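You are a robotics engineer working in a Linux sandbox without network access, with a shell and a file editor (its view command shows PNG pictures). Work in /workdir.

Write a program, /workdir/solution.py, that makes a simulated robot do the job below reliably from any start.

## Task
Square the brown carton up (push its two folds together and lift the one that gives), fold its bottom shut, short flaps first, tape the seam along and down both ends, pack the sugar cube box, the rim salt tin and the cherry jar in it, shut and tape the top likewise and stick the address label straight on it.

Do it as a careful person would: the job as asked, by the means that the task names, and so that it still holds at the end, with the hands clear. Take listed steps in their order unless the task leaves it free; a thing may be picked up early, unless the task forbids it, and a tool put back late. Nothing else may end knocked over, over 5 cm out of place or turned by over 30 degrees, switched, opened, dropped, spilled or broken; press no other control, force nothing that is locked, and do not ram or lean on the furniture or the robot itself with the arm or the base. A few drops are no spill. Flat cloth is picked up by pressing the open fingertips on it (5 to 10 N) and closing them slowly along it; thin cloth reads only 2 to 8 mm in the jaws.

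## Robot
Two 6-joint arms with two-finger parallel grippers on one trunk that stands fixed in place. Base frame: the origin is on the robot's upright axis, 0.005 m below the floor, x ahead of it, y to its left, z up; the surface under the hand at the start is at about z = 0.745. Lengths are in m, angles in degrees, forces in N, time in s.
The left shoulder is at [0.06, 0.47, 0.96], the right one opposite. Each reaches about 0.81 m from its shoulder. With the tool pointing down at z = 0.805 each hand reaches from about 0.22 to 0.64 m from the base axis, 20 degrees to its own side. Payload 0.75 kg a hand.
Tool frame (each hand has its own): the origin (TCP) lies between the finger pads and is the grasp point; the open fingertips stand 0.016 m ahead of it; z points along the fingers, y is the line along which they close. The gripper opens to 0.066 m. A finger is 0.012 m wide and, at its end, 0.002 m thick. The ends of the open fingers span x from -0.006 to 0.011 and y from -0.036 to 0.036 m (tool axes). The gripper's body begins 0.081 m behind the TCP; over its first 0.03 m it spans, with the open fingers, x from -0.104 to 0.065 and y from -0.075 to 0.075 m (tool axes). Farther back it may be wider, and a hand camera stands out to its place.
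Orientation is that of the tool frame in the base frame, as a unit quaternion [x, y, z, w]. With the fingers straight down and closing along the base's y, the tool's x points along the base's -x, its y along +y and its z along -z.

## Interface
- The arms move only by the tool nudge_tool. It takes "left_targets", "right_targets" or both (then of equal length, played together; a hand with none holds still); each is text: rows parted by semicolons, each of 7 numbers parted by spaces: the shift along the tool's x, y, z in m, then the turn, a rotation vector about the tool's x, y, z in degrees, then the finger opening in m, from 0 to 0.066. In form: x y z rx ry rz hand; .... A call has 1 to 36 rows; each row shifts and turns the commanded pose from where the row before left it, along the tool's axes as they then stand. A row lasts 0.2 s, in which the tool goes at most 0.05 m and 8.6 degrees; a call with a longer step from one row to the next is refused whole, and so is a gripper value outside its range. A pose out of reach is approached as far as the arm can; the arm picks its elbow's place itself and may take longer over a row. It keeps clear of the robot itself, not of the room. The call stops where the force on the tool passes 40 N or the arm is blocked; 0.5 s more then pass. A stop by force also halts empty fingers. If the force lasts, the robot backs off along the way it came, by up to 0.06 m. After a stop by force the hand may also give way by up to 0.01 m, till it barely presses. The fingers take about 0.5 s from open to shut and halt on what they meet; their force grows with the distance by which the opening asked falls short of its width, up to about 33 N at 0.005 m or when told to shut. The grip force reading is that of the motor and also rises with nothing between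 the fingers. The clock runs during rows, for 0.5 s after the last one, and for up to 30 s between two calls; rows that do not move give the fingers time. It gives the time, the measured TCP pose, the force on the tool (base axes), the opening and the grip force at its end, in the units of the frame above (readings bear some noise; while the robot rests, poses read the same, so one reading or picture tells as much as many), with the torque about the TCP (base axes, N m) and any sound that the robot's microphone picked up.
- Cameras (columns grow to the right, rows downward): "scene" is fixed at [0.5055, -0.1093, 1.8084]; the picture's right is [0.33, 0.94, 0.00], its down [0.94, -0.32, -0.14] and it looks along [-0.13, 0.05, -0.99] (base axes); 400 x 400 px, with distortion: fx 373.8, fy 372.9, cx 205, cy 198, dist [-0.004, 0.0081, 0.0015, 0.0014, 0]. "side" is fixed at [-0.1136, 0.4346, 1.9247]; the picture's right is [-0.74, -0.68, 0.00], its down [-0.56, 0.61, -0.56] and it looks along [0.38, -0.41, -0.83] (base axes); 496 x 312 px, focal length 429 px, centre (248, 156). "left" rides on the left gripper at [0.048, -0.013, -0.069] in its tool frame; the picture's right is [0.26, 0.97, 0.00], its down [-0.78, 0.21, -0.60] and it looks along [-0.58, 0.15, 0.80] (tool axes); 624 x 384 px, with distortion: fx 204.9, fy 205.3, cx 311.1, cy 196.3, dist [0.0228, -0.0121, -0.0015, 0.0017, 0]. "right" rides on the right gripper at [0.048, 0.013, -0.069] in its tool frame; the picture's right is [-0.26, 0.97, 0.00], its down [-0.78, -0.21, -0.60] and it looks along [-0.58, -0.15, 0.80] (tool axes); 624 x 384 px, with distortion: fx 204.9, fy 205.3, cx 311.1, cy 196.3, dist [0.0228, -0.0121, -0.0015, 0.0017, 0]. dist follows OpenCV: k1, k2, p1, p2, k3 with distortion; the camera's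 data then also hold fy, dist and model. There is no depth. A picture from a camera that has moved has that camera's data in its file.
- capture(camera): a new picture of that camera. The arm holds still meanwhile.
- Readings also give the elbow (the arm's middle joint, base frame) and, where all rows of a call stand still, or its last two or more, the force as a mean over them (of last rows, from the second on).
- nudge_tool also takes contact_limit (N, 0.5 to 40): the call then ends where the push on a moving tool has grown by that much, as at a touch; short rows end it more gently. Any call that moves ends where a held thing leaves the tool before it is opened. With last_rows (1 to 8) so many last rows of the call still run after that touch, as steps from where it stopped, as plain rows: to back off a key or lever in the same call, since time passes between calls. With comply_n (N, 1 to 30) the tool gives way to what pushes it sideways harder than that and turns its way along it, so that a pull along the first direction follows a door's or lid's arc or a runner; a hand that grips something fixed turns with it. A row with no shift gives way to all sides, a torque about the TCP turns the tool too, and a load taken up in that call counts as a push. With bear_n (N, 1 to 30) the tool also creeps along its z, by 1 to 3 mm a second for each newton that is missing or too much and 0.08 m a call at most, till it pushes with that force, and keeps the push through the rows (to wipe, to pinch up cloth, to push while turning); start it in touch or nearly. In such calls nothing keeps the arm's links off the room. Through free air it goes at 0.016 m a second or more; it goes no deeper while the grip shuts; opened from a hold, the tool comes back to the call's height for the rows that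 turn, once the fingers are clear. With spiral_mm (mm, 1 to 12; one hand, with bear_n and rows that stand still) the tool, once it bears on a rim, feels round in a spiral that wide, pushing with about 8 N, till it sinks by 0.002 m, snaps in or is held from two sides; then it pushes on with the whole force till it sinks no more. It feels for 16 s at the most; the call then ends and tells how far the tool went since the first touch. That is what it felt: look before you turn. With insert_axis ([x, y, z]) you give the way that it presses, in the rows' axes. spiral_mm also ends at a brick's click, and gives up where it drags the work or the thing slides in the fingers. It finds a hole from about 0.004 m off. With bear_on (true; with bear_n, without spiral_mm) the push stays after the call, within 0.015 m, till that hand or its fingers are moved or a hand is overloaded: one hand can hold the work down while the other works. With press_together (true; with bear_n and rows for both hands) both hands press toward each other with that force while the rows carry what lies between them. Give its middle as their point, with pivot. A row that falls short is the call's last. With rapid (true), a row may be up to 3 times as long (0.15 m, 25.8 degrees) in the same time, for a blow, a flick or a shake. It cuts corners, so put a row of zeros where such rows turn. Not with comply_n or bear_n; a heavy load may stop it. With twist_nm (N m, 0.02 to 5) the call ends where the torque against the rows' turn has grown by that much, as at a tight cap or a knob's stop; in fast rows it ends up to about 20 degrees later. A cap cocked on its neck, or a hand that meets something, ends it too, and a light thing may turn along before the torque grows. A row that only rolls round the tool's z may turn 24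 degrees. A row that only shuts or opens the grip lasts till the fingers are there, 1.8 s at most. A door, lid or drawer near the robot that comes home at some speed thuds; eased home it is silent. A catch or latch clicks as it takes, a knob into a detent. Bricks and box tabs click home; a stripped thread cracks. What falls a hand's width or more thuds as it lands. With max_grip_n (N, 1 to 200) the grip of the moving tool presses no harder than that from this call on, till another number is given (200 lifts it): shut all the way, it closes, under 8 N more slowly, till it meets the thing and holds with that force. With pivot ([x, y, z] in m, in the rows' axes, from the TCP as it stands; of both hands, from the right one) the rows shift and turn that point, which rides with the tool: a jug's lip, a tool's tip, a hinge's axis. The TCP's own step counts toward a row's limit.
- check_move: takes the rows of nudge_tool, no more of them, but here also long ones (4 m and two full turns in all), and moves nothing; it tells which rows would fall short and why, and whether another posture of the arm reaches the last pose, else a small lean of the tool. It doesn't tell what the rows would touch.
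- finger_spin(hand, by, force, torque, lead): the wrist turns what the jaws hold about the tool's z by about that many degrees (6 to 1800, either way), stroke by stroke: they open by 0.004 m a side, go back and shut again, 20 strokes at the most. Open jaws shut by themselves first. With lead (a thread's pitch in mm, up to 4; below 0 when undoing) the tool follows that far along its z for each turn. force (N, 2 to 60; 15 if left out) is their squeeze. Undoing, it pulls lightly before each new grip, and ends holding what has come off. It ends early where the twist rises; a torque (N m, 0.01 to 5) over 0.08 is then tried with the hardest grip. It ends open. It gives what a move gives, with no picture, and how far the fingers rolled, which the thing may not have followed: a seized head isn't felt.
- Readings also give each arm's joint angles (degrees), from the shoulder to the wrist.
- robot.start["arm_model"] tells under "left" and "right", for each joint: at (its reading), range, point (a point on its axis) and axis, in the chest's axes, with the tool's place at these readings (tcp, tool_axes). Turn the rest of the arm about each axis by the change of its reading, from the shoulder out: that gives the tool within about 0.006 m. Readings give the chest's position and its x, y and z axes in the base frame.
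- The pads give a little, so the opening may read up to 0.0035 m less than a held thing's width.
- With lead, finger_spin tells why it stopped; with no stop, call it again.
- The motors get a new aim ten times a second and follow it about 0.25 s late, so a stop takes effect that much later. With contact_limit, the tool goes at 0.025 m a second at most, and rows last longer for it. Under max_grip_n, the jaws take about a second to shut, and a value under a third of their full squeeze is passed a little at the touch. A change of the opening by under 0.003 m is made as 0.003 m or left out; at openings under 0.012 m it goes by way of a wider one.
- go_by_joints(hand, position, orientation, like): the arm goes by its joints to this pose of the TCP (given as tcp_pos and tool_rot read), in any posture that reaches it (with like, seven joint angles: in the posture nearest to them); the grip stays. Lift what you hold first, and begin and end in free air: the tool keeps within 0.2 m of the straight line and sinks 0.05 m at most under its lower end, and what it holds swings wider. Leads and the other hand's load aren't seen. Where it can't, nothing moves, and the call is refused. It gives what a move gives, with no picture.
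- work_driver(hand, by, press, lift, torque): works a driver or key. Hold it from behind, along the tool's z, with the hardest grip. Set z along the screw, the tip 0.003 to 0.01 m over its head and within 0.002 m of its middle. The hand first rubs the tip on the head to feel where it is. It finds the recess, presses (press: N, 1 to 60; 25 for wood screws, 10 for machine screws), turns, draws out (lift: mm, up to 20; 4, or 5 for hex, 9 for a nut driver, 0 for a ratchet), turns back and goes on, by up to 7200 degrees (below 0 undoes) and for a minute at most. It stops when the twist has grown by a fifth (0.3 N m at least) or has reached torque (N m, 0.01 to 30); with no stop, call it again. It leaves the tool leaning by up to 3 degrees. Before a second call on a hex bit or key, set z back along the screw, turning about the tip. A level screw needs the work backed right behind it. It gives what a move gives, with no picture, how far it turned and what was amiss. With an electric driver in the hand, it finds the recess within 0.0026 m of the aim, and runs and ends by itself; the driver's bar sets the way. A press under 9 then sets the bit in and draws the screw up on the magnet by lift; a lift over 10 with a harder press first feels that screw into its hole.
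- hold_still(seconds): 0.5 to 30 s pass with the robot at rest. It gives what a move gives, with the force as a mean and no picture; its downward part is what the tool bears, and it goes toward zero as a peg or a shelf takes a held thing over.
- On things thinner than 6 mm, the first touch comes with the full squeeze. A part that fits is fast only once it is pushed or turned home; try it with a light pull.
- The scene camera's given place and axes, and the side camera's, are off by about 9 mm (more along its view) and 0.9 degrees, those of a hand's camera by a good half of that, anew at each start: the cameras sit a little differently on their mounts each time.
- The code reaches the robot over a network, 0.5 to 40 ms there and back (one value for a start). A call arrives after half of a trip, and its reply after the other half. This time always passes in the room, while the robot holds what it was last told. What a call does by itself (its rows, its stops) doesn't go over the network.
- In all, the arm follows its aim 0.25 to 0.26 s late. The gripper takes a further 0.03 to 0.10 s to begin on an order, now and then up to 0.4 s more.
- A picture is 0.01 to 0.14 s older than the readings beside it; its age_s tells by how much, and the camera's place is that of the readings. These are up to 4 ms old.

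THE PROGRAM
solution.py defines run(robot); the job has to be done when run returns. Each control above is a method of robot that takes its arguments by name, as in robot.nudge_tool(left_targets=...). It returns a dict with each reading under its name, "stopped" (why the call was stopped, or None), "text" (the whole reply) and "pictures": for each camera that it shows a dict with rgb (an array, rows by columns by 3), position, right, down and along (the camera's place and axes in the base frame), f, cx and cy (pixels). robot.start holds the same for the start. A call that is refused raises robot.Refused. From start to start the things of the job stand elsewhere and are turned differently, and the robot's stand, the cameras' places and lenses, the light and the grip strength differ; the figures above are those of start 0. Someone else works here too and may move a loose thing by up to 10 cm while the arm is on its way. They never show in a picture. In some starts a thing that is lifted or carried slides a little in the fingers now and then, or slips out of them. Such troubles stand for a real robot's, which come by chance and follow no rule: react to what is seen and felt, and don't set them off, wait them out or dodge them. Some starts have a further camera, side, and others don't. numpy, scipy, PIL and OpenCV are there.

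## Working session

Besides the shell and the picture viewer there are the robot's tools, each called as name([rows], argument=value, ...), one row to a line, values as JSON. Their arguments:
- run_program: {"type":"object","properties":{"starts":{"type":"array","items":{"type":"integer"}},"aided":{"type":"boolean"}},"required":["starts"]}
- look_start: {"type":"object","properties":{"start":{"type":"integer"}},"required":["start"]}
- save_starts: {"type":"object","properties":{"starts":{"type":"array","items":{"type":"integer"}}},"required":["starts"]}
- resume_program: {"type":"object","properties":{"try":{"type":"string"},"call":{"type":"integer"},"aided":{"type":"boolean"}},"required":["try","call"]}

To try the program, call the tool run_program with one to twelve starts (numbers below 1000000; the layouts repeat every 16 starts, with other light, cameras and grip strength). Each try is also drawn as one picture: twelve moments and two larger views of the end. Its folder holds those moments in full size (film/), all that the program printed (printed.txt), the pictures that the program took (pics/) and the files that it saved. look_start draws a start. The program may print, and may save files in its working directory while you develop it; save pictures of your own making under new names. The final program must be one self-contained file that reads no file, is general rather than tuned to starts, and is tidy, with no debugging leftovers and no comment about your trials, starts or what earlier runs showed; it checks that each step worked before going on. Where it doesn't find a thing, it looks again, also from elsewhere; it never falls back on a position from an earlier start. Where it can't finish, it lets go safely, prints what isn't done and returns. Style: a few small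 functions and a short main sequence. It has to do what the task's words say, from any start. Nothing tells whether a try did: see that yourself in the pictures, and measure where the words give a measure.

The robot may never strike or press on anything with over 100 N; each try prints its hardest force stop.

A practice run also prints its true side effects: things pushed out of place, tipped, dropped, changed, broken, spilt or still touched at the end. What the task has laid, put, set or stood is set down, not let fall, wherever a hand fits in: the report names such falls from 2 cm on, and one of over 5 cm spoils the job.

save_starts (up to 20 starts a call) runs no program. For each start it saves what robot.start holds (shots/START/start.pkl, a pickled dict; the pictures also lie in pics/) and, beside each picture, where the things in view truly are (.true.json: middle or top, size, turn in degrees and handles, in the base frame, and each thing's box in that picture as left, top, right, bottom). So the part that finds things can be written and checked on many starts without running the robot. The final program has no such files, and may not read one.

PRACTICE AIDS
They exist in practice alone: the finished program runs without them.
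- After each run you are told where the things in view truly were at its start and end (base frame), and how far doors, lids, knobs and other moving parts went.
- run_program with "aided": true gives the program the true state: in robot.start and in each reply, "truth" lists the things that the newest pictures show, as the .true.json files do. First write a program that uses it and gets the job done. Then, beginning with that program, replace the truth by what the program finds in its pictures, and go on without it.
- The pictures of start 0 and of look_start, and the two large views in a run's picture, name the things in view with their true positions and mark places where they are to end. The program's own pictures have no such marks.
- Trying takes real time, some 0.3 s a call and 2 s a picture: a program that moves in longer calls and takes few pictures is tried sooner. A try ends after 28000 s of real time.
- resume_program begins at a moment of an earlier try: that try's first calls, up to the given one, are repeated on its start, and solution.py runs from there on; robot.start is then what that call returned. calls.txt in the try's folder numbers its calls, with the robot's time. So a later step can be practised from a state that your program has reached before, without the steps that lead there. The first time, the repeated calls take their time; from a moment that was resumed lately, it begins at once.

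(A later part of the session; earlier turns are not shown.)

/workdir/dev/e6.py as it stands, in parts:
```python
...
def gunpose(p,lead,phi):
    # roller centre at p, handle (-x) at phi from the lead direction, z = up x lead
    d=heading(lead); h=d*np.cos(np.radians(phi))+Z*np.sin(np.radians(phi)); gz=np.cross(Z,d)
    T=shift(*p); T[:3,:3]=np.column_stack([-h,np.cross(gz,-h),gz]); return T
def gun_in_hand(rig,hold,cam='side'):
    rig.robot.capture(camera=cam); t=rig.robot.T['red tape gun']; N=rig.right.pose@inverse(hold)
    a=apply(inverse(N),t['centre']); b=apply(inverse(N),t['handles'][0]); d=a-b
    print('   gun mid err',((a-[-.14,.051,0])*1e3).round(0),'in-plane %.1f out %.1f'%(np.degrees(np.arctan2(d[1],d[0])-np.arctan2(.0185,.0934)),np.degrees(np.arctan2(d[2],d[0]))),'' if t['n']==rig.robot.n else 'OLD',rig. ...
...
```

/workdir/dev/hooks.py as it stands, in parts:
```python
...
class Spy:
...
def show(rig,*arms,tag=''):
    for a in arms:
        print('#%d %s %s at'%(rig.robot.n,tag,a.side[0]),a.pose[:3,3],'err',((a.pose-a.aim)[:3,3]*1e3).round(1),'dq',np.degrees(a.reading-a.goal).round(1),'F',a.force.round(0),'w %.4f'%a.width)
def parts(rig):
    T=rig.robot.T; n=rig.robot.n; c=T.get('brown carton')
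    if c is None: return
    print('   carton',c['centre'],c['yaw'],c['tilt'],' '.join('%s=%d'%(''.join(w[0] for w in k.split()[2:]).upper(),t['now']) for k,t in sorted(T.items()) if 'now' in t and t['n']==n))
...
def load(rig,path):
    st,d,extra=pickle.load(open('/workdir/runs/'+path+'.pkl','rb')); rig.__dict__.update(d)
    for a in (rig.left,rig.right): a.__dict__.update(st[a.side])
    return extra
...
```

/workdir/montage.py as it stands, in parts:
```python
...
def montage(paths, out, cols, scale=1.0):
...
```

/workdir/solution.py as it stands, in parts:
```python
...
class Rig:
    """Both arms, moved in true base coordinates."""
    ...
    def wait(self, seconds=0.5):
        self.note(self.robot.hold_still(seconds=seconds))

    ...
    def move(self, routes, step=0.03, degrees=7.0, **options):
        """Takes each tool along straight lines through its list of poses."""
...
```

```bash
cd /workdir; cat src/20_view.py; cat dev/hooks.py; cat dev/e6.py; cat dev/e4.py; cat last.sh crop.py montage.py
```

```text
# ---------------------------------------------------------------- cameras

class View:
    """One picture with its lens and its place. A hand camera's place follows its arm's calibration."""

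    def __init__(self, data, arm=None):
        self.rgb, self.arm = data["rgb"], arm
        self.focal = np.array([data["f"], data.get("fy", data["f"])])
        self.centre = np.array([data["cx"], data["cy"]]) - 0.5
        self.dist = np.array(data.get("dist", np.zeros(5)), float)
        self.given = shift(*data["position"])
        axes = np.column_stack([data["right"], data["down"], data["along"]])
        self.given[:3, :3] = Rotation.from_matrix(axes).as_matrix()
        if arm:
            self.reading = arm.reading
            self.on_tool = inverse(arm.fk(arm.reading)) @ self.given
        self.pose = self.calibrated(arm.offset, arm.mount) if arm else self.given

    def calibrated(self, offset, mount):
        return self.arm.fk(self.reading + offset) @ self.on_tool @ twist(mount)

    def project(self, points, pose=None):
        local = apply(inverse(self.pose if pose is None else pose), points)
        x, y = np.moveaxis(local[..., :2] / np.maximum(local[..., 2:], 1e-3), -1, 0)
        k1, k2, p1, p2, k3 = self.dist
        r = np.minimum(x * x + y * y, 4)
        gain = 1 + r * (k1 + r * (k2 + r * k3))
        bent = [x * gain + 2 * p1 * x * y + p2 * (r + 2 * x * x), y * gain + p1 * (r + 2 * y * y) + 2 * p2 * x * y]
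        return np.stack(bent, -1) * self.focal + self.centre

    def rays(self, pixels):
        bent = (np.reshape(pixels, (-1, 1, 2)) - self.centre) / self.focal
        flat = cv2.undistortPoints(bent, np.eye(3), self.dist)[:, 0]
        return np.c_[flat, np.ones(len(flat))] @ self.pose[:3, :3].T

    def drop(self, pixels, z):
        """Where the pixels' rays meet the level plane at height z."""
        rays = self.rays(pixels)
        return self.pose[:3, 3] + rays * ((z - self.pose[2, 3]) / np.minimum(rays[:, 2:], -1e-3))


def look(rig, arm):
    return View(rig.robot.capture(camera=arm.side)["pictures"][arm.side], arm)


def sample(image, pixels):
    return map_coordinates(image, [pixels[..., 1], pixels[..., 0]], order=1, cval=np.nan)

# ================= DEV HOOKS
import pickle, os, sys, traceback, time
np.set_printoptions(precision=3, suppress=True, linewidth=220)
class Spy:
    def __init__(s, robot): s.r=robot; s.start=robot.start; s.Refused=robot.Refused; s.n=0; s.T={}; s.seen(robot.start); s.t=0
    def seen(s,o):
        for t in o.get('truth') or []: s.T[t['name']]=dict(t,n=s.n)
    def __getattr__(s,name):
        f=getattr(s.r,name)
        def call(**kw):
            try: o=f(**kw)
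            except s.Refused as e: s.n+=1; print('REFUSED',name,str(e)[:200]); raise
            s.n+=1; s.seen(o); s.t=o.get('time_s',s.t)
            ex=[l for l in o['text'].split('\n') if not l.startswith(('left_','right_','chest','time_s','taken','left joints','right joints'))]
            if ex or o['stopped']: print('  #%d'%s.n,name,o['stopped'],' | '.join(ex)[:300])
            return o
        return call
def show(rig,*arms,tag=''):
    for a in arms:
        print('#%d %s %s at'%(rig.robot.n,tag,a.side[0]),a.pose[:3,3],'err',((a.pose-a.aim)[:3,3]*1e3).round(1),'dq',np.degrees(a.reading-a.goal).round(1),'F',a.force.round(0),'w %.4f'%a.width)
def parts(rig):
    T=rig.robot.T; n=rig.robot.n; c=T.get('brown carton')
    if c is None: return
    print('   carton',c['centre'],c['yaw'],c['tilt'],' '.join('%s=%d'%(''.join(w[0] for w in k.split()[2:]).upper(),t['now']) for k,t in sorted(T.items()) if 'now' in t and t['n']==n))
def snap(rig,*cams):
    for c in cams or ('scene',): rig.robot.capture(camera=c)
    parts(rig)
OFF={0:([.8,-.28,.15,-.88,1.84,.53],[-1.19,-.06,-.12,3.36,.35,-1.88]),4:([1.58,-.81,.34,-5.15,.1,1.27],[-.32,.37,-.71,.27,1.69,-1.27]),13:([.65,-.56,.23,-1.72,.25,-1.41],[1.25,-.25,.19,-3.48,-.21,-1.92])}
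def save(rig,name,**extra):
    st={a.side:dict(a.__dict__) for a in (rig.left,rig.right)}
    pickle.dump((st,{k:v for k,v in rig.__dict__.items() if k not in('robot','left','right','reply')},extra),open(name+'.pkl','wb')); print('SAVED',name,'at call',rig.robot.n)
def load(rig,path):
    st,d,extra=pickle.load(open('/workdir/runs/'+path+'.pkl','rb')); rig.__dict__.update(d)
    for a in (rig.left,rig.right): a.__dict__.update(st[a.side])
    return extra
def rectify(v,T,xr,yr,res=.001):
    xs=np.arange(*xr,res); ys=np.arange(*yr,res)[::-1]; G=np.stack(np.meshgrid(xs,ys),-1); uv=v.project(apply(T,np.dstack([G,0*G[...,0]]))).astype(np.float32)
    im=cv2.remap(v.rgb[...,::-1].copy(),uv[...,0],uv[...,1],cv2.INTER_CUBIC)
    for x in np.arange(np.ceil(xr[0]/.02),xr[1]/.02):
        i=int(round((x*.02-xr[0])/res))
        for y in np.arange(np.ceil(yr[0]/.02),yr[1]/.02):
            j=int(round((ys[0]-y*.02)/res)); cv2.drawMarker(im,(i,j),(255,0,0),cv2.MARKER_CROSS,11 if x==y==0 else 3)
            if x==np.ceil(xr[0]/.02): cv2.putText(im,'%d'%(y*2),(i+3,j),0,.35,(255,0,0))
        cv2.putText(im,'%d'%(x*2),(i,10),0,.35,(255,0,0))
    return im
def gun_true(rig,cam='right'):
    rig.robot.capture(camera=cam); t=rig.robot.T['red tape gun']; print('   gun',t['centre'],t['yaw'],t['tilt'],t['foot_top_z'],t['handles'],'fresh' if t['n']==rig.robot.n else 'OLD'); return t
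NOSE=shift(.140,-.051,.029)   # roller centre in G
def gunpose(p,lead,phi):
    # roller centre at p, handle (-x) at phi from the lead direction, z = up x lead
    d=heading(lead); h=d*np.cos(np.radians(phi))+Z*np.sin(np.radians(phi)); gz=np.cross(Z,d)
    T=shift(*p); T[:3,:3]=np.column_stack([-h,np.cross(gz,-h),gz]); return T
def gun_in_hand(rig,hold,cam='side'):
    rig.robot.capture(camera=cam); t=rig.robot.T['red tape gun']; N=rig.right.pose@inverse(hold)
    a=apply(inverse(N),t['centre']); b=apply(inverse(N),t['handles'][0]); d=a-b
    print('   gun mid err',((a-[-.14,.051,0])*1e3).round(0),'in-plane %.1f out %.1f'%(np.degrees(np.arctan2(d[1],d[0])-np.arctan2(.0185,.0934)),np.degrees(np.arctan2(d[2],d[0]))),'' if t['n']==rig.robot.n else 'OLD',rig.reply['right_ft_torque'])
def run(robot):
    rig=Rig(Spy(robot)); L,R=rig.left,rig.right
    L.offset,R.offset=np.radians(OFF[4]); rig.resync(L); rig.resync(R)
    G=place(.472,-.561,.742,12); T=G@tips([-.030,-.019,.012],0,53); R.grip=.04
    hold=inverse(G@NOSE)@T
    rig.move({R:[shift(z=.08)@T,T]}); rig.jaws({R:0}); R.load=(.33,apply(inverse(hold),[-.12,.05,0]))
    rig.move({R:[shift(z=.06)@T]},step=.008); show(rig,R); gun_in_hand(rig,hold)
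    rig.move({R:[shift(z=.26)@T]})
    rig.swing({L:L.ik(tool([.42,-.06,.90],-90,60))})
    g=lambda x,z,phi: gunpose([x,-.25,.755+.0125+z],180,phi)@hold
    rig.swing({R:R.ik(g(.5,.08,90))},4); show(rig,R); gun_in_hand(rig,hold); print(np.degrees(R.q))
    save(rig,'gun',hold=hold)
    for z in (.02,.005,0,-.005):
        rig.move({R:[g(.5,z,90)]},step=.01); show(rig,R); gun_in_hand(rig,hold,'left')
    for x in (.49,.47,.44,.40):
        rig.move({R:[g(x,-.005,90)]},step=.005); show(rig,R); gun_in_hand(rig,hold,'left'); parts(rig)
    for x,z in ((.40,.005),(.38,.01),(.35,.012)):
        rig.move({R:[g(x,z,90)]},step=.005); show(rig,R); gun_in_hand(rig,hold,'left'); parts(rig)
    for phi in (110,130,145):
        rig.move({R:[g(.35,-.003,phi)]},step=.005,degrees=3); show(rig,R); gun_in_hand(rig,hold,'left'); parts(rig)
    rig.move({R:[g(.33,.04,145)]},step=.005,degrees=3); show(rig,R); gun_in_hand(rig,hold,'left'); parts(rig)
def run(robot):
    rig=Rig(Spy(robot)); L,R=rig.left,rig.right
    L.offset,R.offset=np.radians(OFF[4]); rig.resync(L); rig.resync(R)
    C=place(.401,-.137,.742,2)   # x toward top, y left
    rig.jaws({L:.03,R:.05})
    l=lambda y,z,d=80: C@tips([-.02,y,z],-90,d)
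    r=lambda y,z,d=45: C@tips([-.02,y,z],90,d)
    rig.swing({L:L.ik(l(.135,.12)),R:R.ik(r(-.315,.2,70))})
    rig.move({L:[l(.133,.02),l(.133,0)],R:[r(-.31,.02,55),r(-.31,0.002,55)]})
    def arc(a,rad=.172): return r(-.109-rad*np.cos(np.radians(a)),.002+rad*np.sin(np.radians(a)),55)
    rig.move({R:[arc(0,.167),arc(10,.166),arc(20,.166),arc(30,.168),arc(40,.169),arc(50,.169),arc(60,.169)]},step=.008); show(rig,R); snap(rig,'side')
    rig.move({L:[l(.133,.02),l(.2,.15),l(.3,.2)]}); snap(rig,'side')
    save(rig,'s60')
    for a in (70,80,90,100):
        rig.move({R:[arc(a,.169)]},step=.008); show(rig,R); snap(rig,'side')
    for a in (90,80,70,60,50):
        rig.move({R:[arc(a,.169)]},step=.008); rig.move({R:[arc(a,.181)]},step=.008);  show(rig,R); snap(rig,'side')
    rig.wait(10); snap(rig,'side')
# usage: last.sh [cols scale [first count]]
cd /workdir; D=$(ls -dt runs/* | head -1); echo $D; cat $D/printed.txt | cut -c1-${W:-260}
[ -n "$1" ] && python3 montage.py tmp/m.png $1 $2 $(ls $D/pics/*.png | grep -v /000_ | tail -n +${3:-1} | head -${4:-12})
true
# crop.py cam cols scale x0 x1 y0 y1 rot [first count]
import sys,glob,os,cv2
from montage import montage
a=sys.argv; D=os.environ.get('D') or max(glob.glob('/workdir/runs/*'),key=os.path.getmtime)
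fs=sorted([f for f in glob.glob(D+'/pics/*_%s.png'%a[1]) if '/000_' not in f],key=lambda f:int(os.path.basename(f).split('_')[0]))
if len(a)>9: fs=[f for f in fs if int(os.path.basename(f).split('_')[0])>=int(a[9])][:int(a[10])]
ims=[]
for f in fs:
    im=cv2.imread(f)[int(a[6]):int(a[7]),int(a[4]):int(a[5])]
    if a[8]=='1': im=cv2.rotate(im,cv2.ROTATE_180)
    im=cv2.resize(im,None,fx=float(a[3]),fy=float(a[3]),interpolation=cv2.INTER_CUBIC if float(a[3])>1 else cv2.INTER_AREA); cv2.putText(im,os.path.basename(f)[:-4],(2,12),0,.45,(255,255,0)); ims.append(im)
montage(ims,os.environ.get('O','tmp/m.png'),int(a[2]))
import sys, cv2, numpy as np
def montage(paths, out, cols, scale=1.0):
    ims=[cv2.imread(p) if isinstance(p,str) else p for p in paths]
    ims=[cv2.resize(i,None,fx=scale,fy=scale,interpolation=cv2.INTER_CUBIC) for i in ims]
    h=max(i.shape[0] for i in ims); w=max(i.shape[1] for i in ims)
    rows=(len(ims)+cols-1)//cols
    M=np.zeros((rows*h,cols*w,3),np.uint8)
    for k,i in enumerate(ims):
        r,c=divmod(k,cols); M[r*h:r*h+i.shape[0],c*w:c*w+i.shape[1]]=i
    cv2.imwrite(out,M)
if __name__=='__main__':
    montage(sys.argv[4:],sys.argv[1],int(sys.argv[2]),float(sys.argv[3]))
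```

View /workdir/start0/pics/000_side.png

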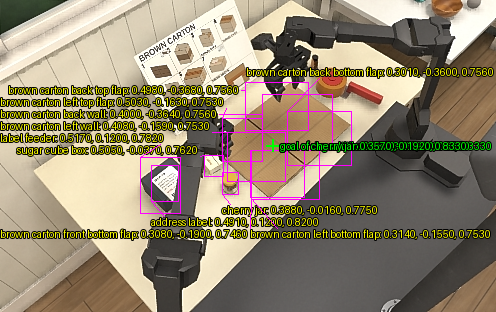

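```bash
cd /workdir; cat shots/4/pics/000_side.true.json | python3 -c "
import json,sys
d=json.load(sys.stdin)
for t in (d if isinstance(d,list) else d.get('things',d)): print(t)
"; ls runs/011_start4 runs/011_start4/film; cat runs/011_start4/printed.txt | cut -c1-200
```

```text
{'name': 'brown carton', 'centre': [0.401, -0.137, 0.744], 'size': [0.24, 0.111, 0.004], 'yaw': -88.0, 'tilt': 0, 'foot_top_z': [0.742, 0.746]}
{'name': 'sugar cube box', 'centre': [0.337, 0.19, 0.759], 'size': [0.09, 0.05, 0.034], 'yaw': 132.0, 'tilt': 0, 'foot_top_z': [0.742, 0.776], 'box': [190, 111, 219, 134]}
{'name': 'brown carton inside', 'top': [0.352, -0.139, 0.831], 'size': [0.228, 0.158], 'yaw': -88.0}
{'name': 'rim salt tin', 'centre': [0.296, 0.061, 0.759], 'size': [0.054, 0.054, 0.034], 'yaw': 123.0, 'tilt': 0, 'foot_top_z': [0.742, 0.776], 'box': [190, 140, 208, 159]}
{'name': 'cherry jar', 'centre': [0.429, 0.044, 0.772], 'size': [0.05, 0.048, 0.06], 'yaw': 159.0, 'tilt': 0, 'foot_top_z': [0.742, 0.802], 'box': [232, 131, 247, 153]}
{'name': 'address label', 'centre': [0.541, 0.134, 0.817], 'size': [0.076, 0.114, 0.0], 'yaw': -113.0, 'tilt': 0, 'foot_top_z': [0.817, 0.818], 'box': [247, 102, 282, 118]}
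{'name': 'brown carton left bottom flap', 'centre': [0.305, -0.105, 0.751], 'handles': [[0.271, -0.133, 0.752]], 'moves': 'turns', 'axis': [0.03, -1.0, 0.03], 'pivot': [0.349, -0.103, 0.751], 'now': 0.0, 'shut_open': [90.0, 0.0], 'box': [193, 167, 233, 214]}
{'name': 'brown carton front bottom flap', 'centre': [0.302, -0.14, 0.744], 'handles': [[0.267, -0.102, 0.744]], 'moves': 'turns', 'axis': [-0.03, 1.0, 0.0], 'pivot': [0.346, -0.139, 0.744], 'now': 0.0, 'shut_open': [90.0, 0.0], 'box': [192, 173, 232, 238]}
{'name': 'brown carton left wall', 'centre': [0.4, -0.102, 0.751], 'moves': 'turns', 'axis': [-1.0, -0.03, 0.0], 'pivot': [0.403, -0.187, 0.752], 'now': 2.0, 'shut_open': [90.0, 0.0], 'box': [219, 159, 268, 207]}
{'name': 'brown carton back bottom flap', 'centre': [0.307, -0.31, 0.754], 'handles': [[0.274, -0.35, 0.754]], 'moves': 'turns', 'axis': [0.03, -1.0, 0.0], 'pivot': [0.351, -0.309, 0.754], 'now': 0.0, 'shut_open': [90.0, 0.0], 'box': [203, 208, 259, 297]}
{'name': 'brown carton back wall', 'centre': [0.406, -0.307, 0.754], 'moves': 'turns', 'axis': [-1.0, -0.03, 0.0], 'pivot': [0.41, -0.427, 0.752], 'now': 178.0, 'shut_open': [90.0, 0.0], 'box': [232, 198, 303, 288]}
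{'name': 'brown carton left top flap', 'centre': [0.495, -0.099, 0.751], 'handles': [[0.53, -0.098, 0.751]], 'moves': 'turns', 'axis': [-0.03, 1.0, -0.03], 'pivot': [0.452, -0.1, 0.751], 'now': 0.0, 'shut_open': [90.0, 0.0], 'box': [251, 154, 295, 198]}
{'name': 'label feeder', 'centre': [0.565, 0.123, 0.78], 'size': [0.12, 0.118, 0.075], 'yaw': -113.0, 'tilt': 0, 'foot_top_z': [0.742, 0.817], 'box': [253, 99, 290, 139]}
{'name': 'brown carton front top flap', 'centre': [0.5, -0.134, 0.744], 'handles': [[0.535, -0.133, 0.744]], 'moves': 'turns', 'axis': [0.03, -1.0, 0.0], 'pivot': [0.457, -0.135, 0.744], 'now': 0.0, 'shut_open': [90.0, 0.0], 'box': [270, 155, 296, 199]}
{'name': 'brown carton back top flap', 'centre': [0.505, -0.304, 0.754], 'handles': [[0.54, -0.303, 0.754]], 'moves': 'turns', 'axis': [-0.03, 1.0, 0.0], 'pivot': [0.462, -0.305, 0.754], 'now': 0.0, 'shut_open': [90.0, 0.0], 'box': [270, 192, 334, 273]}
runs/011_start4:
calls.txt
film
film.png
gun.pkl
pics
printed.txt
solution.py

runs/011_start4/film:
00_0s.png
01_6s.png
02_12s.png
03_12s.png
04_24s.png
05_30s.png
06_35s.png
07_40s.png
08_46s.png
09_46s.png
10_52s.png
11_55s.png
#5  r at [ 0.44  -0.589  0.831] err [ 1.1 -1.8  2.3] dq [-0.1 -0.2 -0.2 -0.1 -0.   0.1] F [ -2.   0. -13.] w 0.0218
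   gun mid err [ 1. -0.  1.] in-plane -0.2 out -0.8  [-0.37, 0.32, -0.24]
#10  r at [ 0.531 -0.247  1.029] err [-0.7 -0.   3.4] dq [-0.  -0.5  0.3  0.2 -0.1 -0.3] F [-20.  -4.  -7.] w 0.0218
   gun mid err [-1.  0.  1.] in-plane -0.8 out -1.0  [-0.23, -0.11, -0.12]
[ 7.618 25.363 76.224 54.325 77.021 85.157]
SAVED gun at call 11
#12  r at [ 0.532 -0.246  0.969] err [0.  1.  3.9] dq [ 0.1 -0.3 -0.1  0.2  0.1  0.1] F [ 4. -0.  2.] w 0.0218
   gun mid err [ 0. -0.  1.] in-plane -1.3 out -1.0  [-0.13, 0.27, 0.27]
#14  r at [ 0.532 -0.246  0.954] err [-0.2  0.9  3.5] dq [ 0.1 -0.3  0.   0.2  0.  -0.1] F [ 4. -0.  2.] w 0.0218
   gun mid err [0. 0. 1.] in-plane -1.3 out -1.0  [-0.12, 0.28, 0.3]
#16  r at [ 0.532 -0.246  0.948] err [-0.1  0.9  2.7] dq [ 0.1 -0.3  0.2  0.3 -0.2 -0.1] F [ 3. -0.  2.] w 0.0218
   gun mid err [-1. -0.  1.] in-plane -1.3 out -1.0  [-0.02, 0.24, 0.25]
#18  r at [ 0.532 -0.246  0.946] err [0.2 1.  5.8] dq [ 0.1 -0.7  0.1  0.4 -0.2  0. ] F [ 4. -0.  4.] w 0.0218
   gun mid err [-1.  0.  1.] in-plane -0.9 out -0.9  [-0.23, 0.35, 0.31]
#20  r at [ 0.523 -0.247  0.946] err [0.7 0.6 6. ] dq [-0.  -0.5 -0.2  0.2  0.1  0.3] F [20.  1. -4.] w 0.0218
   gun mid err [-0.  0.  1.] in-plane -0.7 out -0.3  [-0.06, 0.29, 0.28]
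   carton [0.401, -0.137, 0.744] -88.0 0 BBF=0 BTF=0 BW=178 FBF=0 FTF=0 LBF=0 LTF=0 LW=2
#22  r at [ 0.503 -0.246  0.947] err [0.7 1.  6.9] dq [ 0.1 -0.7 -0.1  0.3  0.1  0.2] F [19.  1. -4.] w 0.0218
   gun mid err [-0. -0.  2.] in-plane -0.8 out -0.3  [-0.09, 0.28, 0.29]
   carton [0.401, -0.137, 0.744] -88.0 0 BBF=0 BTF=0 BW=178 FBF=0 FTF=0 LBF=0 LTF=0 LW=2
#24  r at [ 0.472 -0.246  0.947] err [0.3 1.3 7.2] dq [ 0.1 -0.9  0.1  0.6 -0.1 -0.3] F [18.  0. -4.] w 0.0218
   gun mid err [-0.  0.  2.] in-plane -1.2 out -0.7  [-0.06, 0.27, 0.29]
   carton [0.401, -0.137, 0.744] -88.0 0 BBF=0 BTF=0 BW=178 FBF=0 FTF=0 LBF=0 LTF=0 LW=2
#26  r at [ 0.433 -0.246  0.948] err [0.7 1.6 7.4] dq [ 0.1 -1.1  0.3  0.7 -0.5 -0.2] F [16.  1. -3.] w 0.0218
   gun mid err [ 0. -0.  2.] in-plane -0.7 out -0.2  [-0.05, 0.3, 0.28]
   carton [0.401, -0.137, 0.744] -88.0 0 BBF=0 BTF=0 BW=178 FBF=0 FTF=0 LBF=0 LTF=0 LW=2
#28  r at [ 0.431 -0.245  0.953] err [-1.1  1.8  3.2] dq [ 0.2 -0.4 -0.   0.   0.1 -0. ] F [  2.  -0. -12.] w 0.0218
   gun mid err [-0. -0.  2.] in-plane -0.6 out -0.4  [0.12, 0.01, -0.13]
   carton [0.401, -0.137, 0.744] -88.0 0 BBF=0 BTF=0 BW=178 FBF=0 FTF=0 LBF=0 LTF=0 LW=2
#30  r at [ 0.41  -0.247  0.957] err [-1.5  0.5  1.6] dq [ 0.2 -0.6  0.3 -0.1 -0.3  0.1] F [16.  2. -8.] w 0.0218
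   gun mid err [0. 0. 2.] in-plane -0.7 out -0.2  [-0.03, 0.25, 0.31]
   carton [0.401, -0.137, 0.744] -88.0 0 BBF=0 BTF=0 BW=178 FBF=0 FTF=0 LBF=0 LTF=0 LW=2
#32  r at [ 0.381 -0.246  0.958] err [-1.2  1.2  1.3] dq [ 0.3 -0.3  0.1 -0.1 -0.1  0.3] F [16.  1. -7.] w 0.0218
   gun mid err [-0.  0.  2.] in-plane -1.0 out -0.7  [0.0, 0.22, 0.31]
   carton [0.401, -0.137, 0.744] -88.0 0 BBF=0 BTF=0 BW=178 FBF=0 FTF=0 LBF=0 LTF=0 LW=2
#34  r at [ 0.44  -0.246  0.923] err [-1.   1.4  2.9] dq [ 0.2 -0.4  0.1  0.1  0.1  0.3] F [-15.   0.  -0.] w 0.0218
   gun mid err [-2.  1.  1.] in-plane -0.3 out -0.5  [-0.25, -0.03, -0.17]
   carton [0.401, -0.137, 0.744] -88.0 0 BBF=0 BTF=0 BW=178 FBF=0 FTF=0 LBF=0 LTF=0 LW=2
#36  r at [ 0.488 -0.246  0.884] err [-0.5  1.4  4.1] dq [ 0.2 -0.5  0.1  0.1  0.1 -0.2] F [-20.  -1.  -1.] w 0.0218
   gun mid err [-3.  0.  2.] in-plane -0.7 out -0.5  [-0.3, -0.38, -0.1]
   carton [0.401, -0.137, 0.744] -88.0 0 BBF=0 BTF=0 BW=178 FBF=0 FTF=0 LBF=0 LTF=0 LW=2
#38  r at [ 0.522 -0.244  0.872] err [ 7.8  2.8 31.4] dq [-0.2 -2.5 -0.5  2.7  0.9  1. ] F [-15.  -1.  18.] w 0.0226
   gun mid err [-4. -3.  3.] in-plane -3.0 out 2.6  [-0.04, 0.32, -0.13]
   carton [0.401, -0.137, 0.744] -88.0 0 BBF=0 BTF=0 BW=178 FBF=0 FTF=0 LBF=0 LTF=0 LW=2
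#40  r at [ 0.493 -0.246  0.884] err [-0.5  0.8  0.9] dq [ 0.  -0.3  0.5  0.4 -0.2 -0.8] F [ 24.   3. -12.] w 0.0218
   gun mid err [-5. -1.  2.] in-plane -0.8 out 2.3  [0.21, -0.01, 0.12]
   carton [0.401, -0.137, 0.744] -88.0 0 BBF=0 BTF=0 BW=178 FBF=0 FTF=0 LBF=0 LTF=0 LW=2
```

```bash
cd /workdir; ls runs/011_start4/pics | grep png | tr '\n' ' '; ls runs/003_start2/pics runs/004_start2/pics runs/002_start0/pics | grep png | tr '\n' ' '; D=runs/011_start4 python3 crop.py left 2 1.5 100 560 0 384 1 12 4
```

```text
000_left.png 000_right.png 000_scene.png 000_side.png 007_side.png 014_side.png 016_left.png 018_left.png 020_left.png 023_left.png 025_left.png 027_left.png 029_left.png 032_left.png 034_left.png 037_left.png 039_left.png 042_left.png 044_left.png 047_left.png 049_left.png 000_left.png 000_right.png 000_scene.png 000_side.png 000_left.png 000_right.png 000_scene.png 000_side.png 002_right.png 003_left.png 005_right.png 007_right.png 010_right.png 014_right.png 016_right.png 018_right.png 021_right.png 023_right.png 000_left.png 000_right.png 000_scene.png 000_side.png 008_right.png 011_right.png 013_right.png 016_right.png 019_right.png 023_right.png 
```

View /workdir/tmp/m.png

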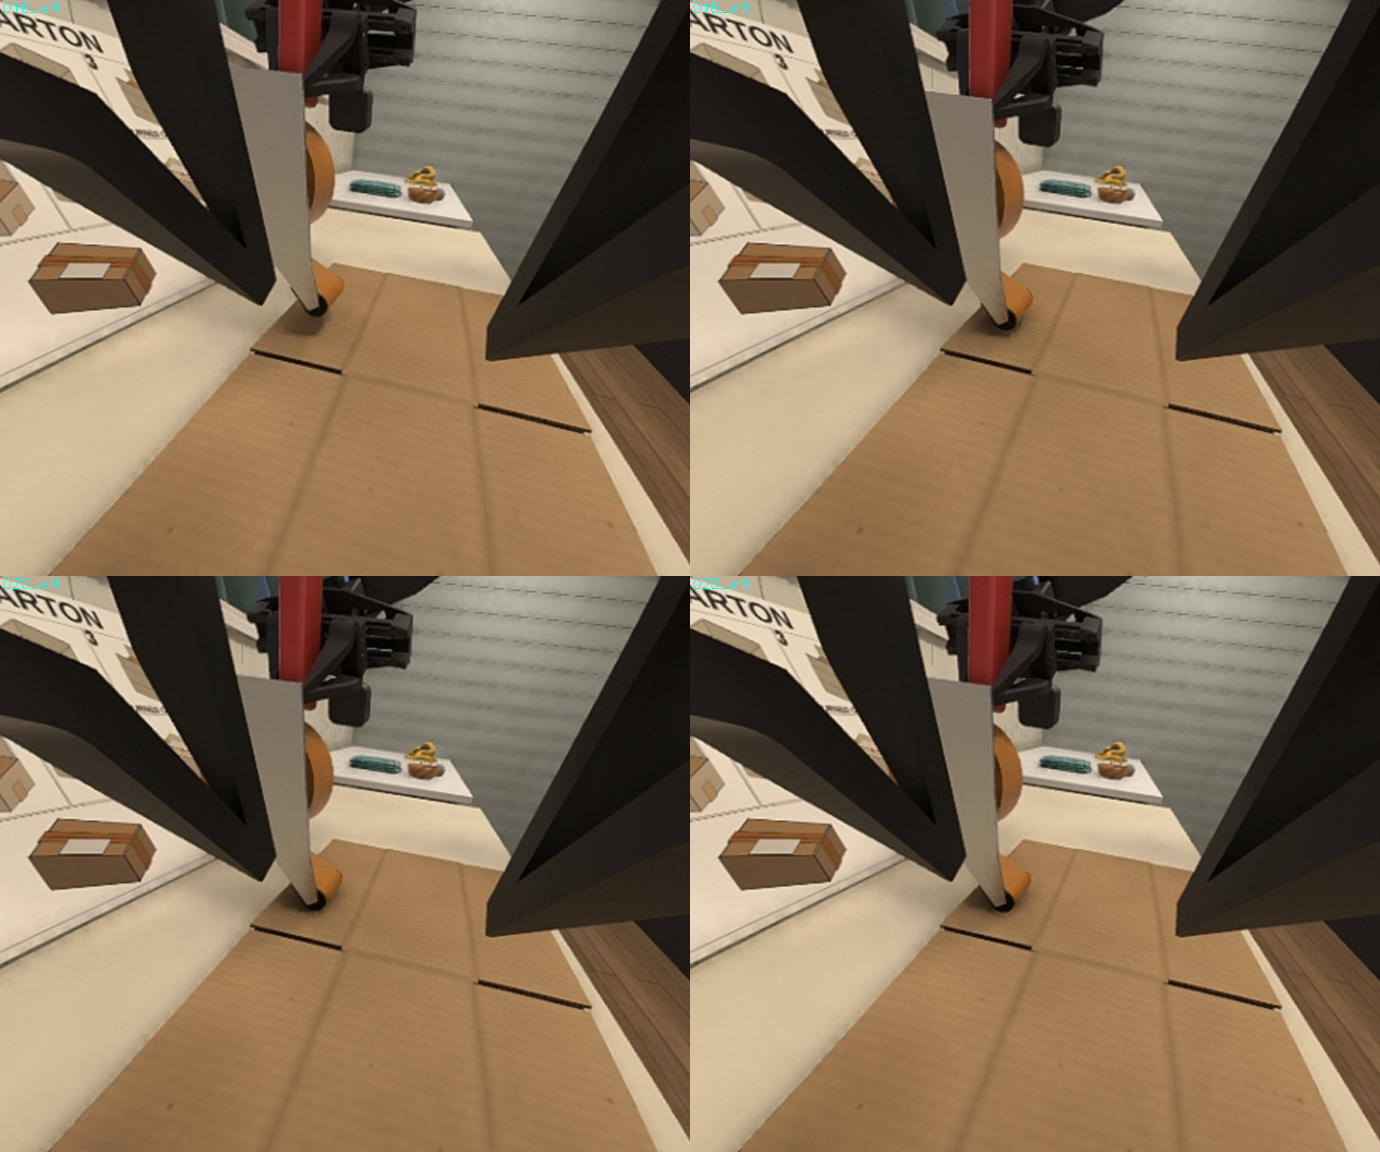

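```bash
cd /workdir; python3 montage.py tmp/m.png 3 0.8 runs/004_start2/pics/0{05,07,10,14,16,18,21,23}_right.png runs/002_start0/pics/0{08,11,13,16}_right.png
```

```text
[ WARN:0@0.007] global loadsave.cpp:275 findDecoder imread_('runs/004_start2/pics/005_right.png'): can't open/read file: check file path/integrity
[ WARN:0@0.007] global loadsave.cpp:275 findDecoder imread_('runs/004_start2/pics/007_right.png'): can't open/read file: check file path/integrity
[ WARN:0@0.007] global loadsave.cpp:275 findDecoder imread_('runs/004_start2/pics/010_right.png'): can't open/read file: check file path/integrity
[ WARN:0@0.007] global loadsave.cpp:275 findDecoder imread_('runs/004_start2/pics/014_right.png'): can't open/read file: check file path/integrity
[ WARN:0@0.015] global loadsave.cpp:275 findDecoder imread_('runs/004_start2/pics/018_right.png'): can't open/read file: check file path/integrity
[ WARN:0@0.015] global loadsave.cpp:275 findDecoder imread_('runs/004_start2/pics/021_right.png'): can't open/read file: check file path/integrity
[ WARN:0@0.022] global loadsave.cpp:275 findDecoder imread_('runs/002_start0/pics/008_right.png'): can't open/read file: check file path/integrity
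[ WARN:0@0.022] global loadsave.cpp:275 findDecoder imread_('runs/002_start0/pics/011_right.png'): can't open/read file: check file path/integrity
[ WARN:0@0.022] global loadsave.cpp:275 findDecoder imread_('runs/002_start0/pics/013_right.png'): can't open/read file: check file path/integrity
[ WARN:0@0.022] global loadsave.cpp:275 findDecoder imread_('runs/002_start0/pics/016_right.png'): can't open/read file: check file path/integrity
Traceback (most recent call last):
  File "/workdir/montage.py", line 12, in <module>
    montage(sys.argv[4:],sys.argv[1],int(sys.argv[2]),float(sys.argv[3]))
    ~~~~~~~^^^^^^^^^^^^^^^^^^^^^^^^^^^^^^^^^^^^^^^^^^^^^^^^^^^^^^^^^^^^^^
  File "/workdir/montage.py", line 4, in montage
    ims=[cv2.resize(i,None,fx=scale,fy=scale,interpolation=cv2.INTER_CUBIC) for i in ims]
         ~~~~~~~~~~^^^^^^^^^^^^^^^^^^^^^^^^^^^^^^^^^^^^^^^^^^^^^^^^^^^^^^^^
cv2.error: OpenCV(4.12.0) /io/opencv/modules/imgproc/src/resize.cpp:4208: error: (-215:Assertion failed) !ssize.empty() in function 'resize'
```

View /workdir/tmp/m.png

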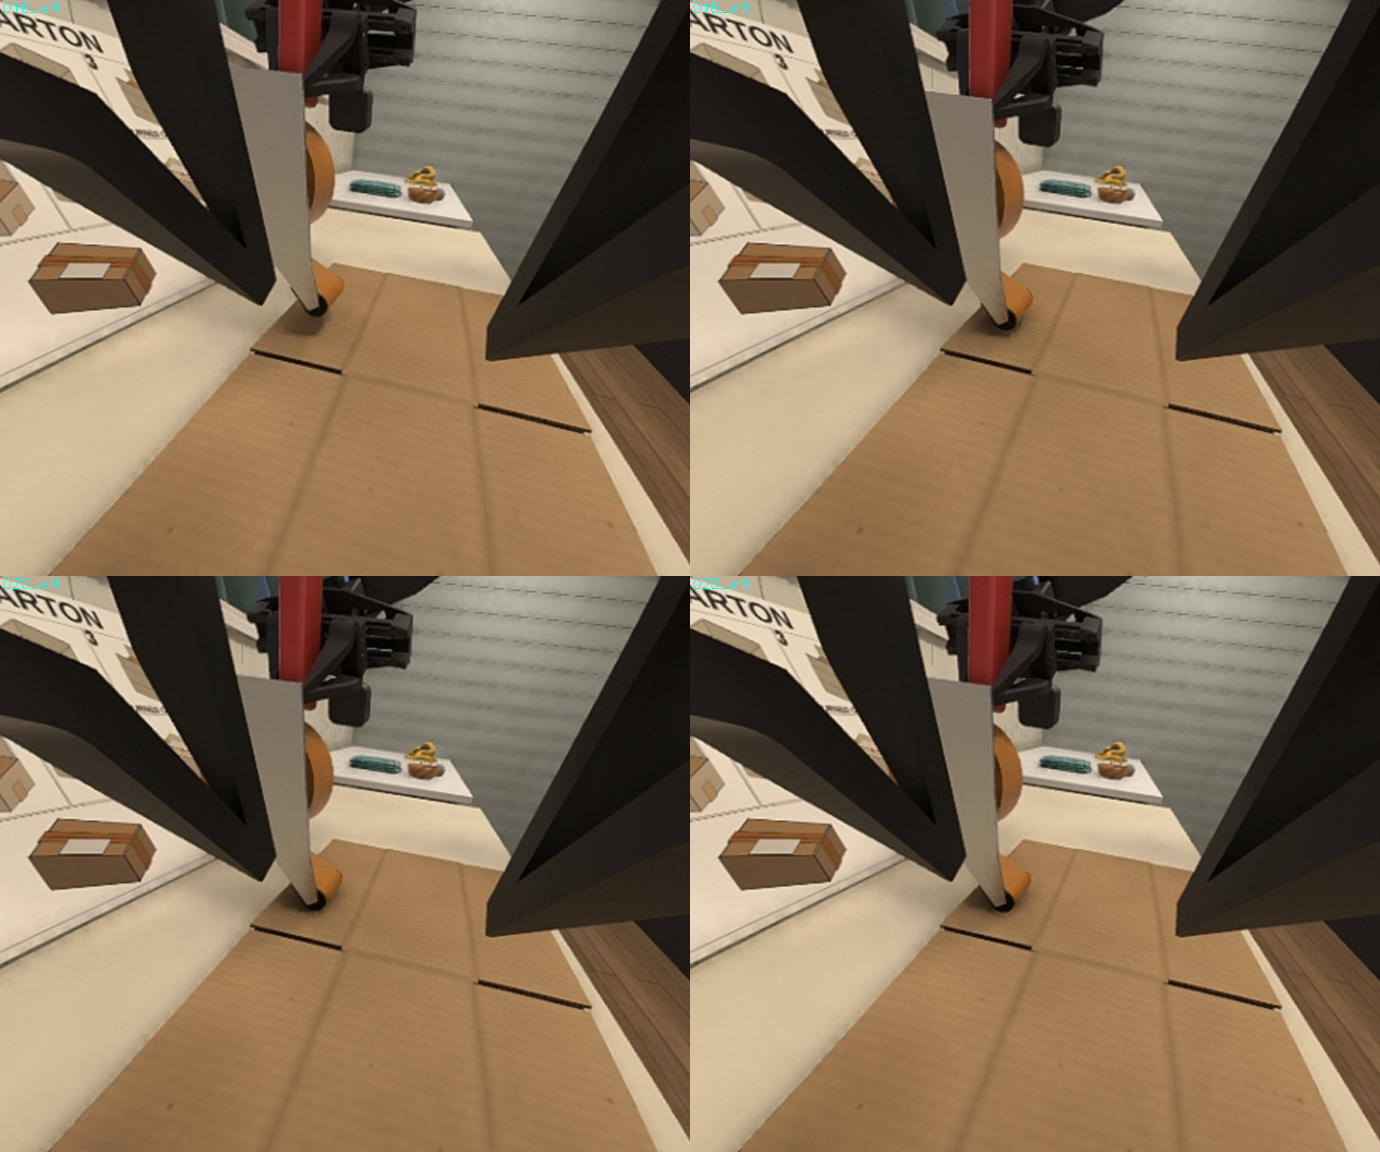

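```bash
cd /workdir; ls tmp; for d in runs/00[2-4]* runs/009* runs/010*; do echo $d $(ls $d/pics | grep png | grep -v ^000); done; python3 montage.py tmp/m.png 2 0.9 runs/004_start2/pics/0{08,11,13,16,19,23}_right.png
```

```text
calm.pkl
m.png
m2.png
runs/002_start0
runs/003_start2 002_right.png 003_left.png 005_right.png 007_right.png 010_right.png 014_right.png 016_right.png 018_right.png 021_right.png 023_right.png
runs/004_start2 008_right.png 011_right.png 013_right.png 016_right.png 019_right.png 023_right.png
runs/009_start4 003_right.png 006_right.png 008_right.png 010_right.png 013_right.png 015_right.png 017_right.png 018_side.png 021_right.png 022_side.png 024_right.png 025_side.png 027_right.png 028_side.png 031_right.png 032_side.png
runs/010_start4 007_right.png 012_right.png 017_right.png 022_right.png 027_right.png 032_right.png 037_right.png 042_right.png 047_right.png 052_right.png 057_right.png 062_right.png 067_right.png 072_right.png
```

```bash
cd /workdir; python3 montage.py tmp/m.png 2 1.2 runs/009_start4/pics/0{03,06,08,10}_right.png
```

```text
(no output)
```

View /workdir/tmp/m.png

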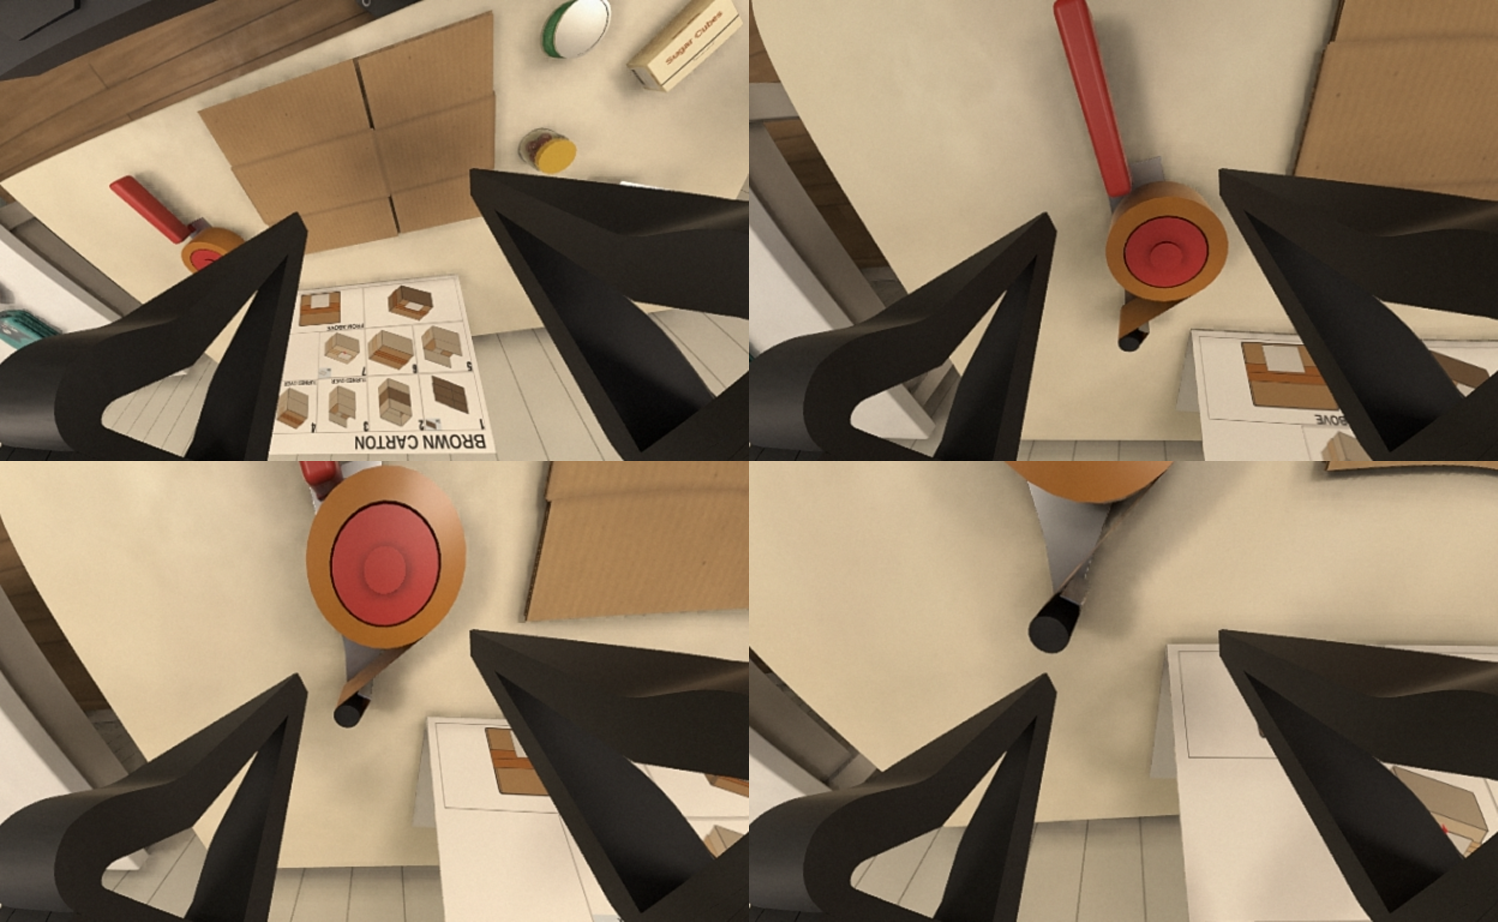

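```bash
cd /workdir; python3 - <<'E'
import cv2
from montage import montage
a=cv2.imread('runs/009_start4/pics/010_right.png')[20:180,210:370]
b=cv2.imread('runs/009_start4/pics/008_right.png')[140:240,260:360]
c=cv2.rotate(cv2.imread('runs/011_start4/pics/016_left.png'),cv2.ROTATE_180)[150:230,230:310]
d=cv2.rotate(cv2.imread('runs/011_start4/pics/032_left.png'),cv2.ROTATE_180)[150:270,280:400]
e=cv2.imread('runs/009_start4/pics/013_right.png')
f=cv2.imread('runs/004_start2/pics/016_right.png')
montage([cv2.resize(i,(500,int(500*i.shape[0]/i.shape[1])),interpolation=cv2.INTER_CUBIC) for i in (a,b,c,d,e,f)],'tmp/m.png',3)
E
```

```text
(no output)
```

View /workdir/tmp/m.png

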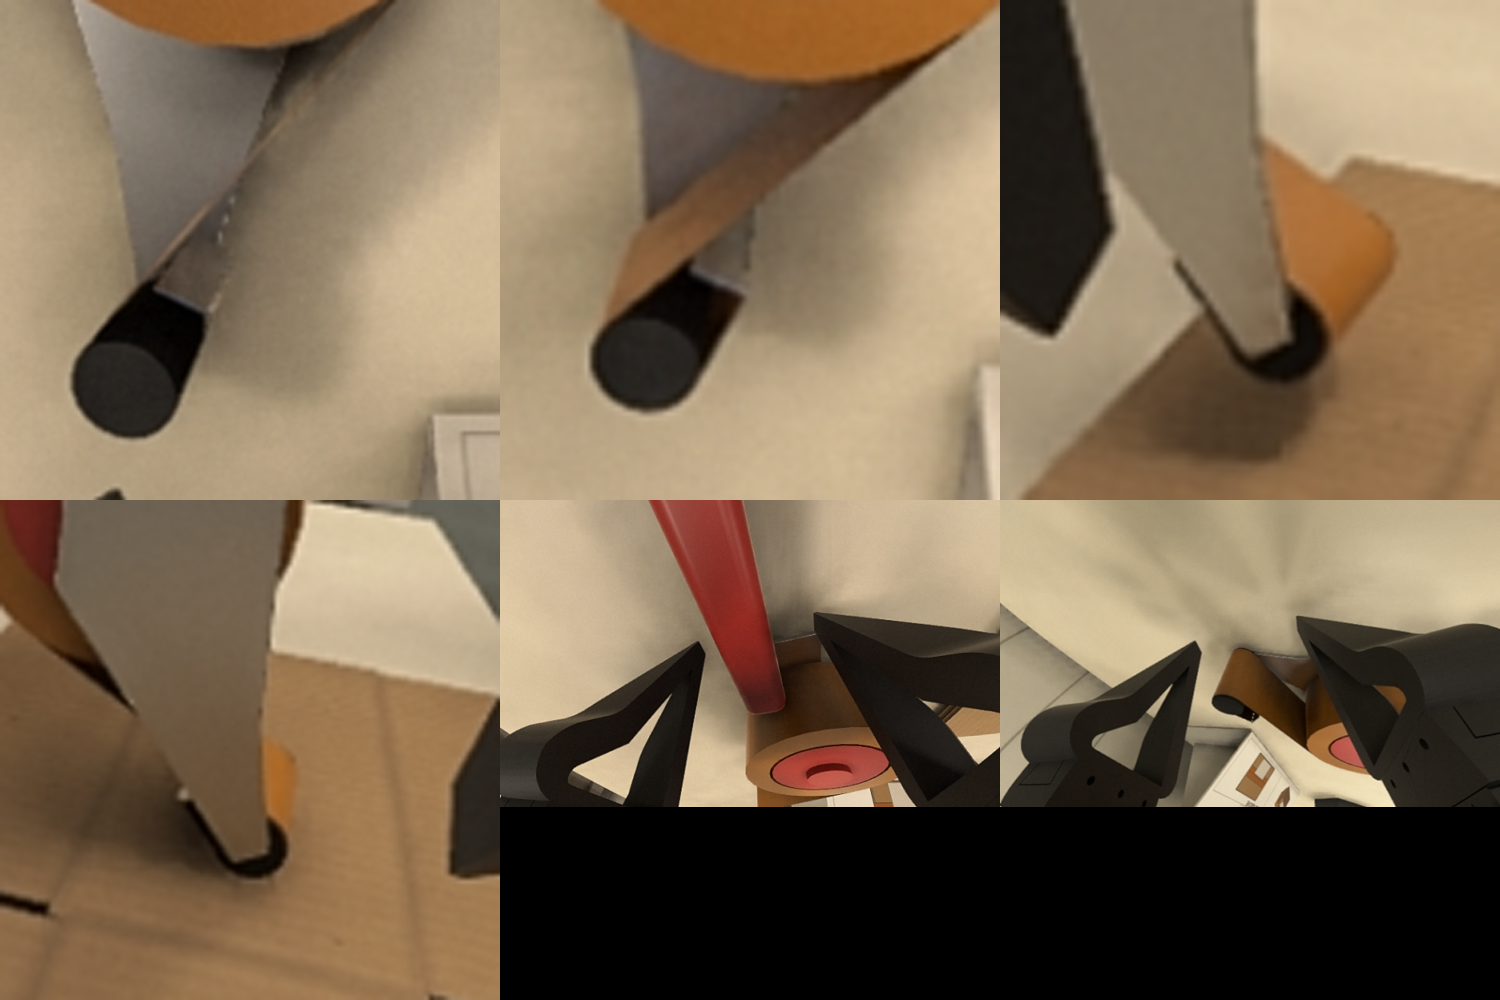

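```bash
cd /workdir; sed -n 1,10p dev/e6.py | head -9 > dev/gunlib.py; cat > dev/e7.py <<'E'
def run(robot):
    rig=Rig(Spy(robot)); L,R=rig.left,rig.right
    hold=load(rig,'011_start4/gun')['hold']; R.load=(.22,R.load[1])
    g=lambda x,z,phi: gunpose([x,-.25,.755+.0125+z],180,phi)@hold
    rig.move({R:[g(.46,.01,90)]},step=.02); show(rig,R)
    for z in (-.008,-.016):
        rig.move({R:[g(.46,z,90)]},step=.005); show(rig,R); gun_in_hand(rig,hold,'left')
    rig.wait(1.5)
    for x in (.44,.41):
        rig.move({R:[g(x,-.016,90)]},step=.005); show(rig,R); gun_in_hand(rig,hold,'left'); parts(rig)
    for x,z in ((.41,.005),(.39,.015)):
        rig.move({R:[g(x,z,90)]},step=.005); show(rig,R); gun_in_hand(rig,hold,'left'); parts(rig)
    print(list(rig.robot.T))
E
cat src/*.py dev/hooks.py dev/gunlib.py dev/e7.py > solution.py; cat dev/gunlib.py | tail -3
```

```text
    rig.robot.capture(camera=cam); t=rig.robot.T['red tape gun']; N=rig.right.pose@inverse(hold)
    a=apply(inverse(N),t['centre']); b=apply(inverse(N),t['handles'][0]); d=a-b
    print('   gun mid err',((a-[-.14,.051,0])*1e3).round(0),'in-plane %.1f out %.1f'%(np.degrees(np.arctan2(d[1],d[0])-np.arctan2(.0185,.0934)),np.degrees(np.arctan2(d[2],d[0]))),'' if t['n']==rig.robot.n else 'OLD',rig.reply['right_ft_torque'])
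```

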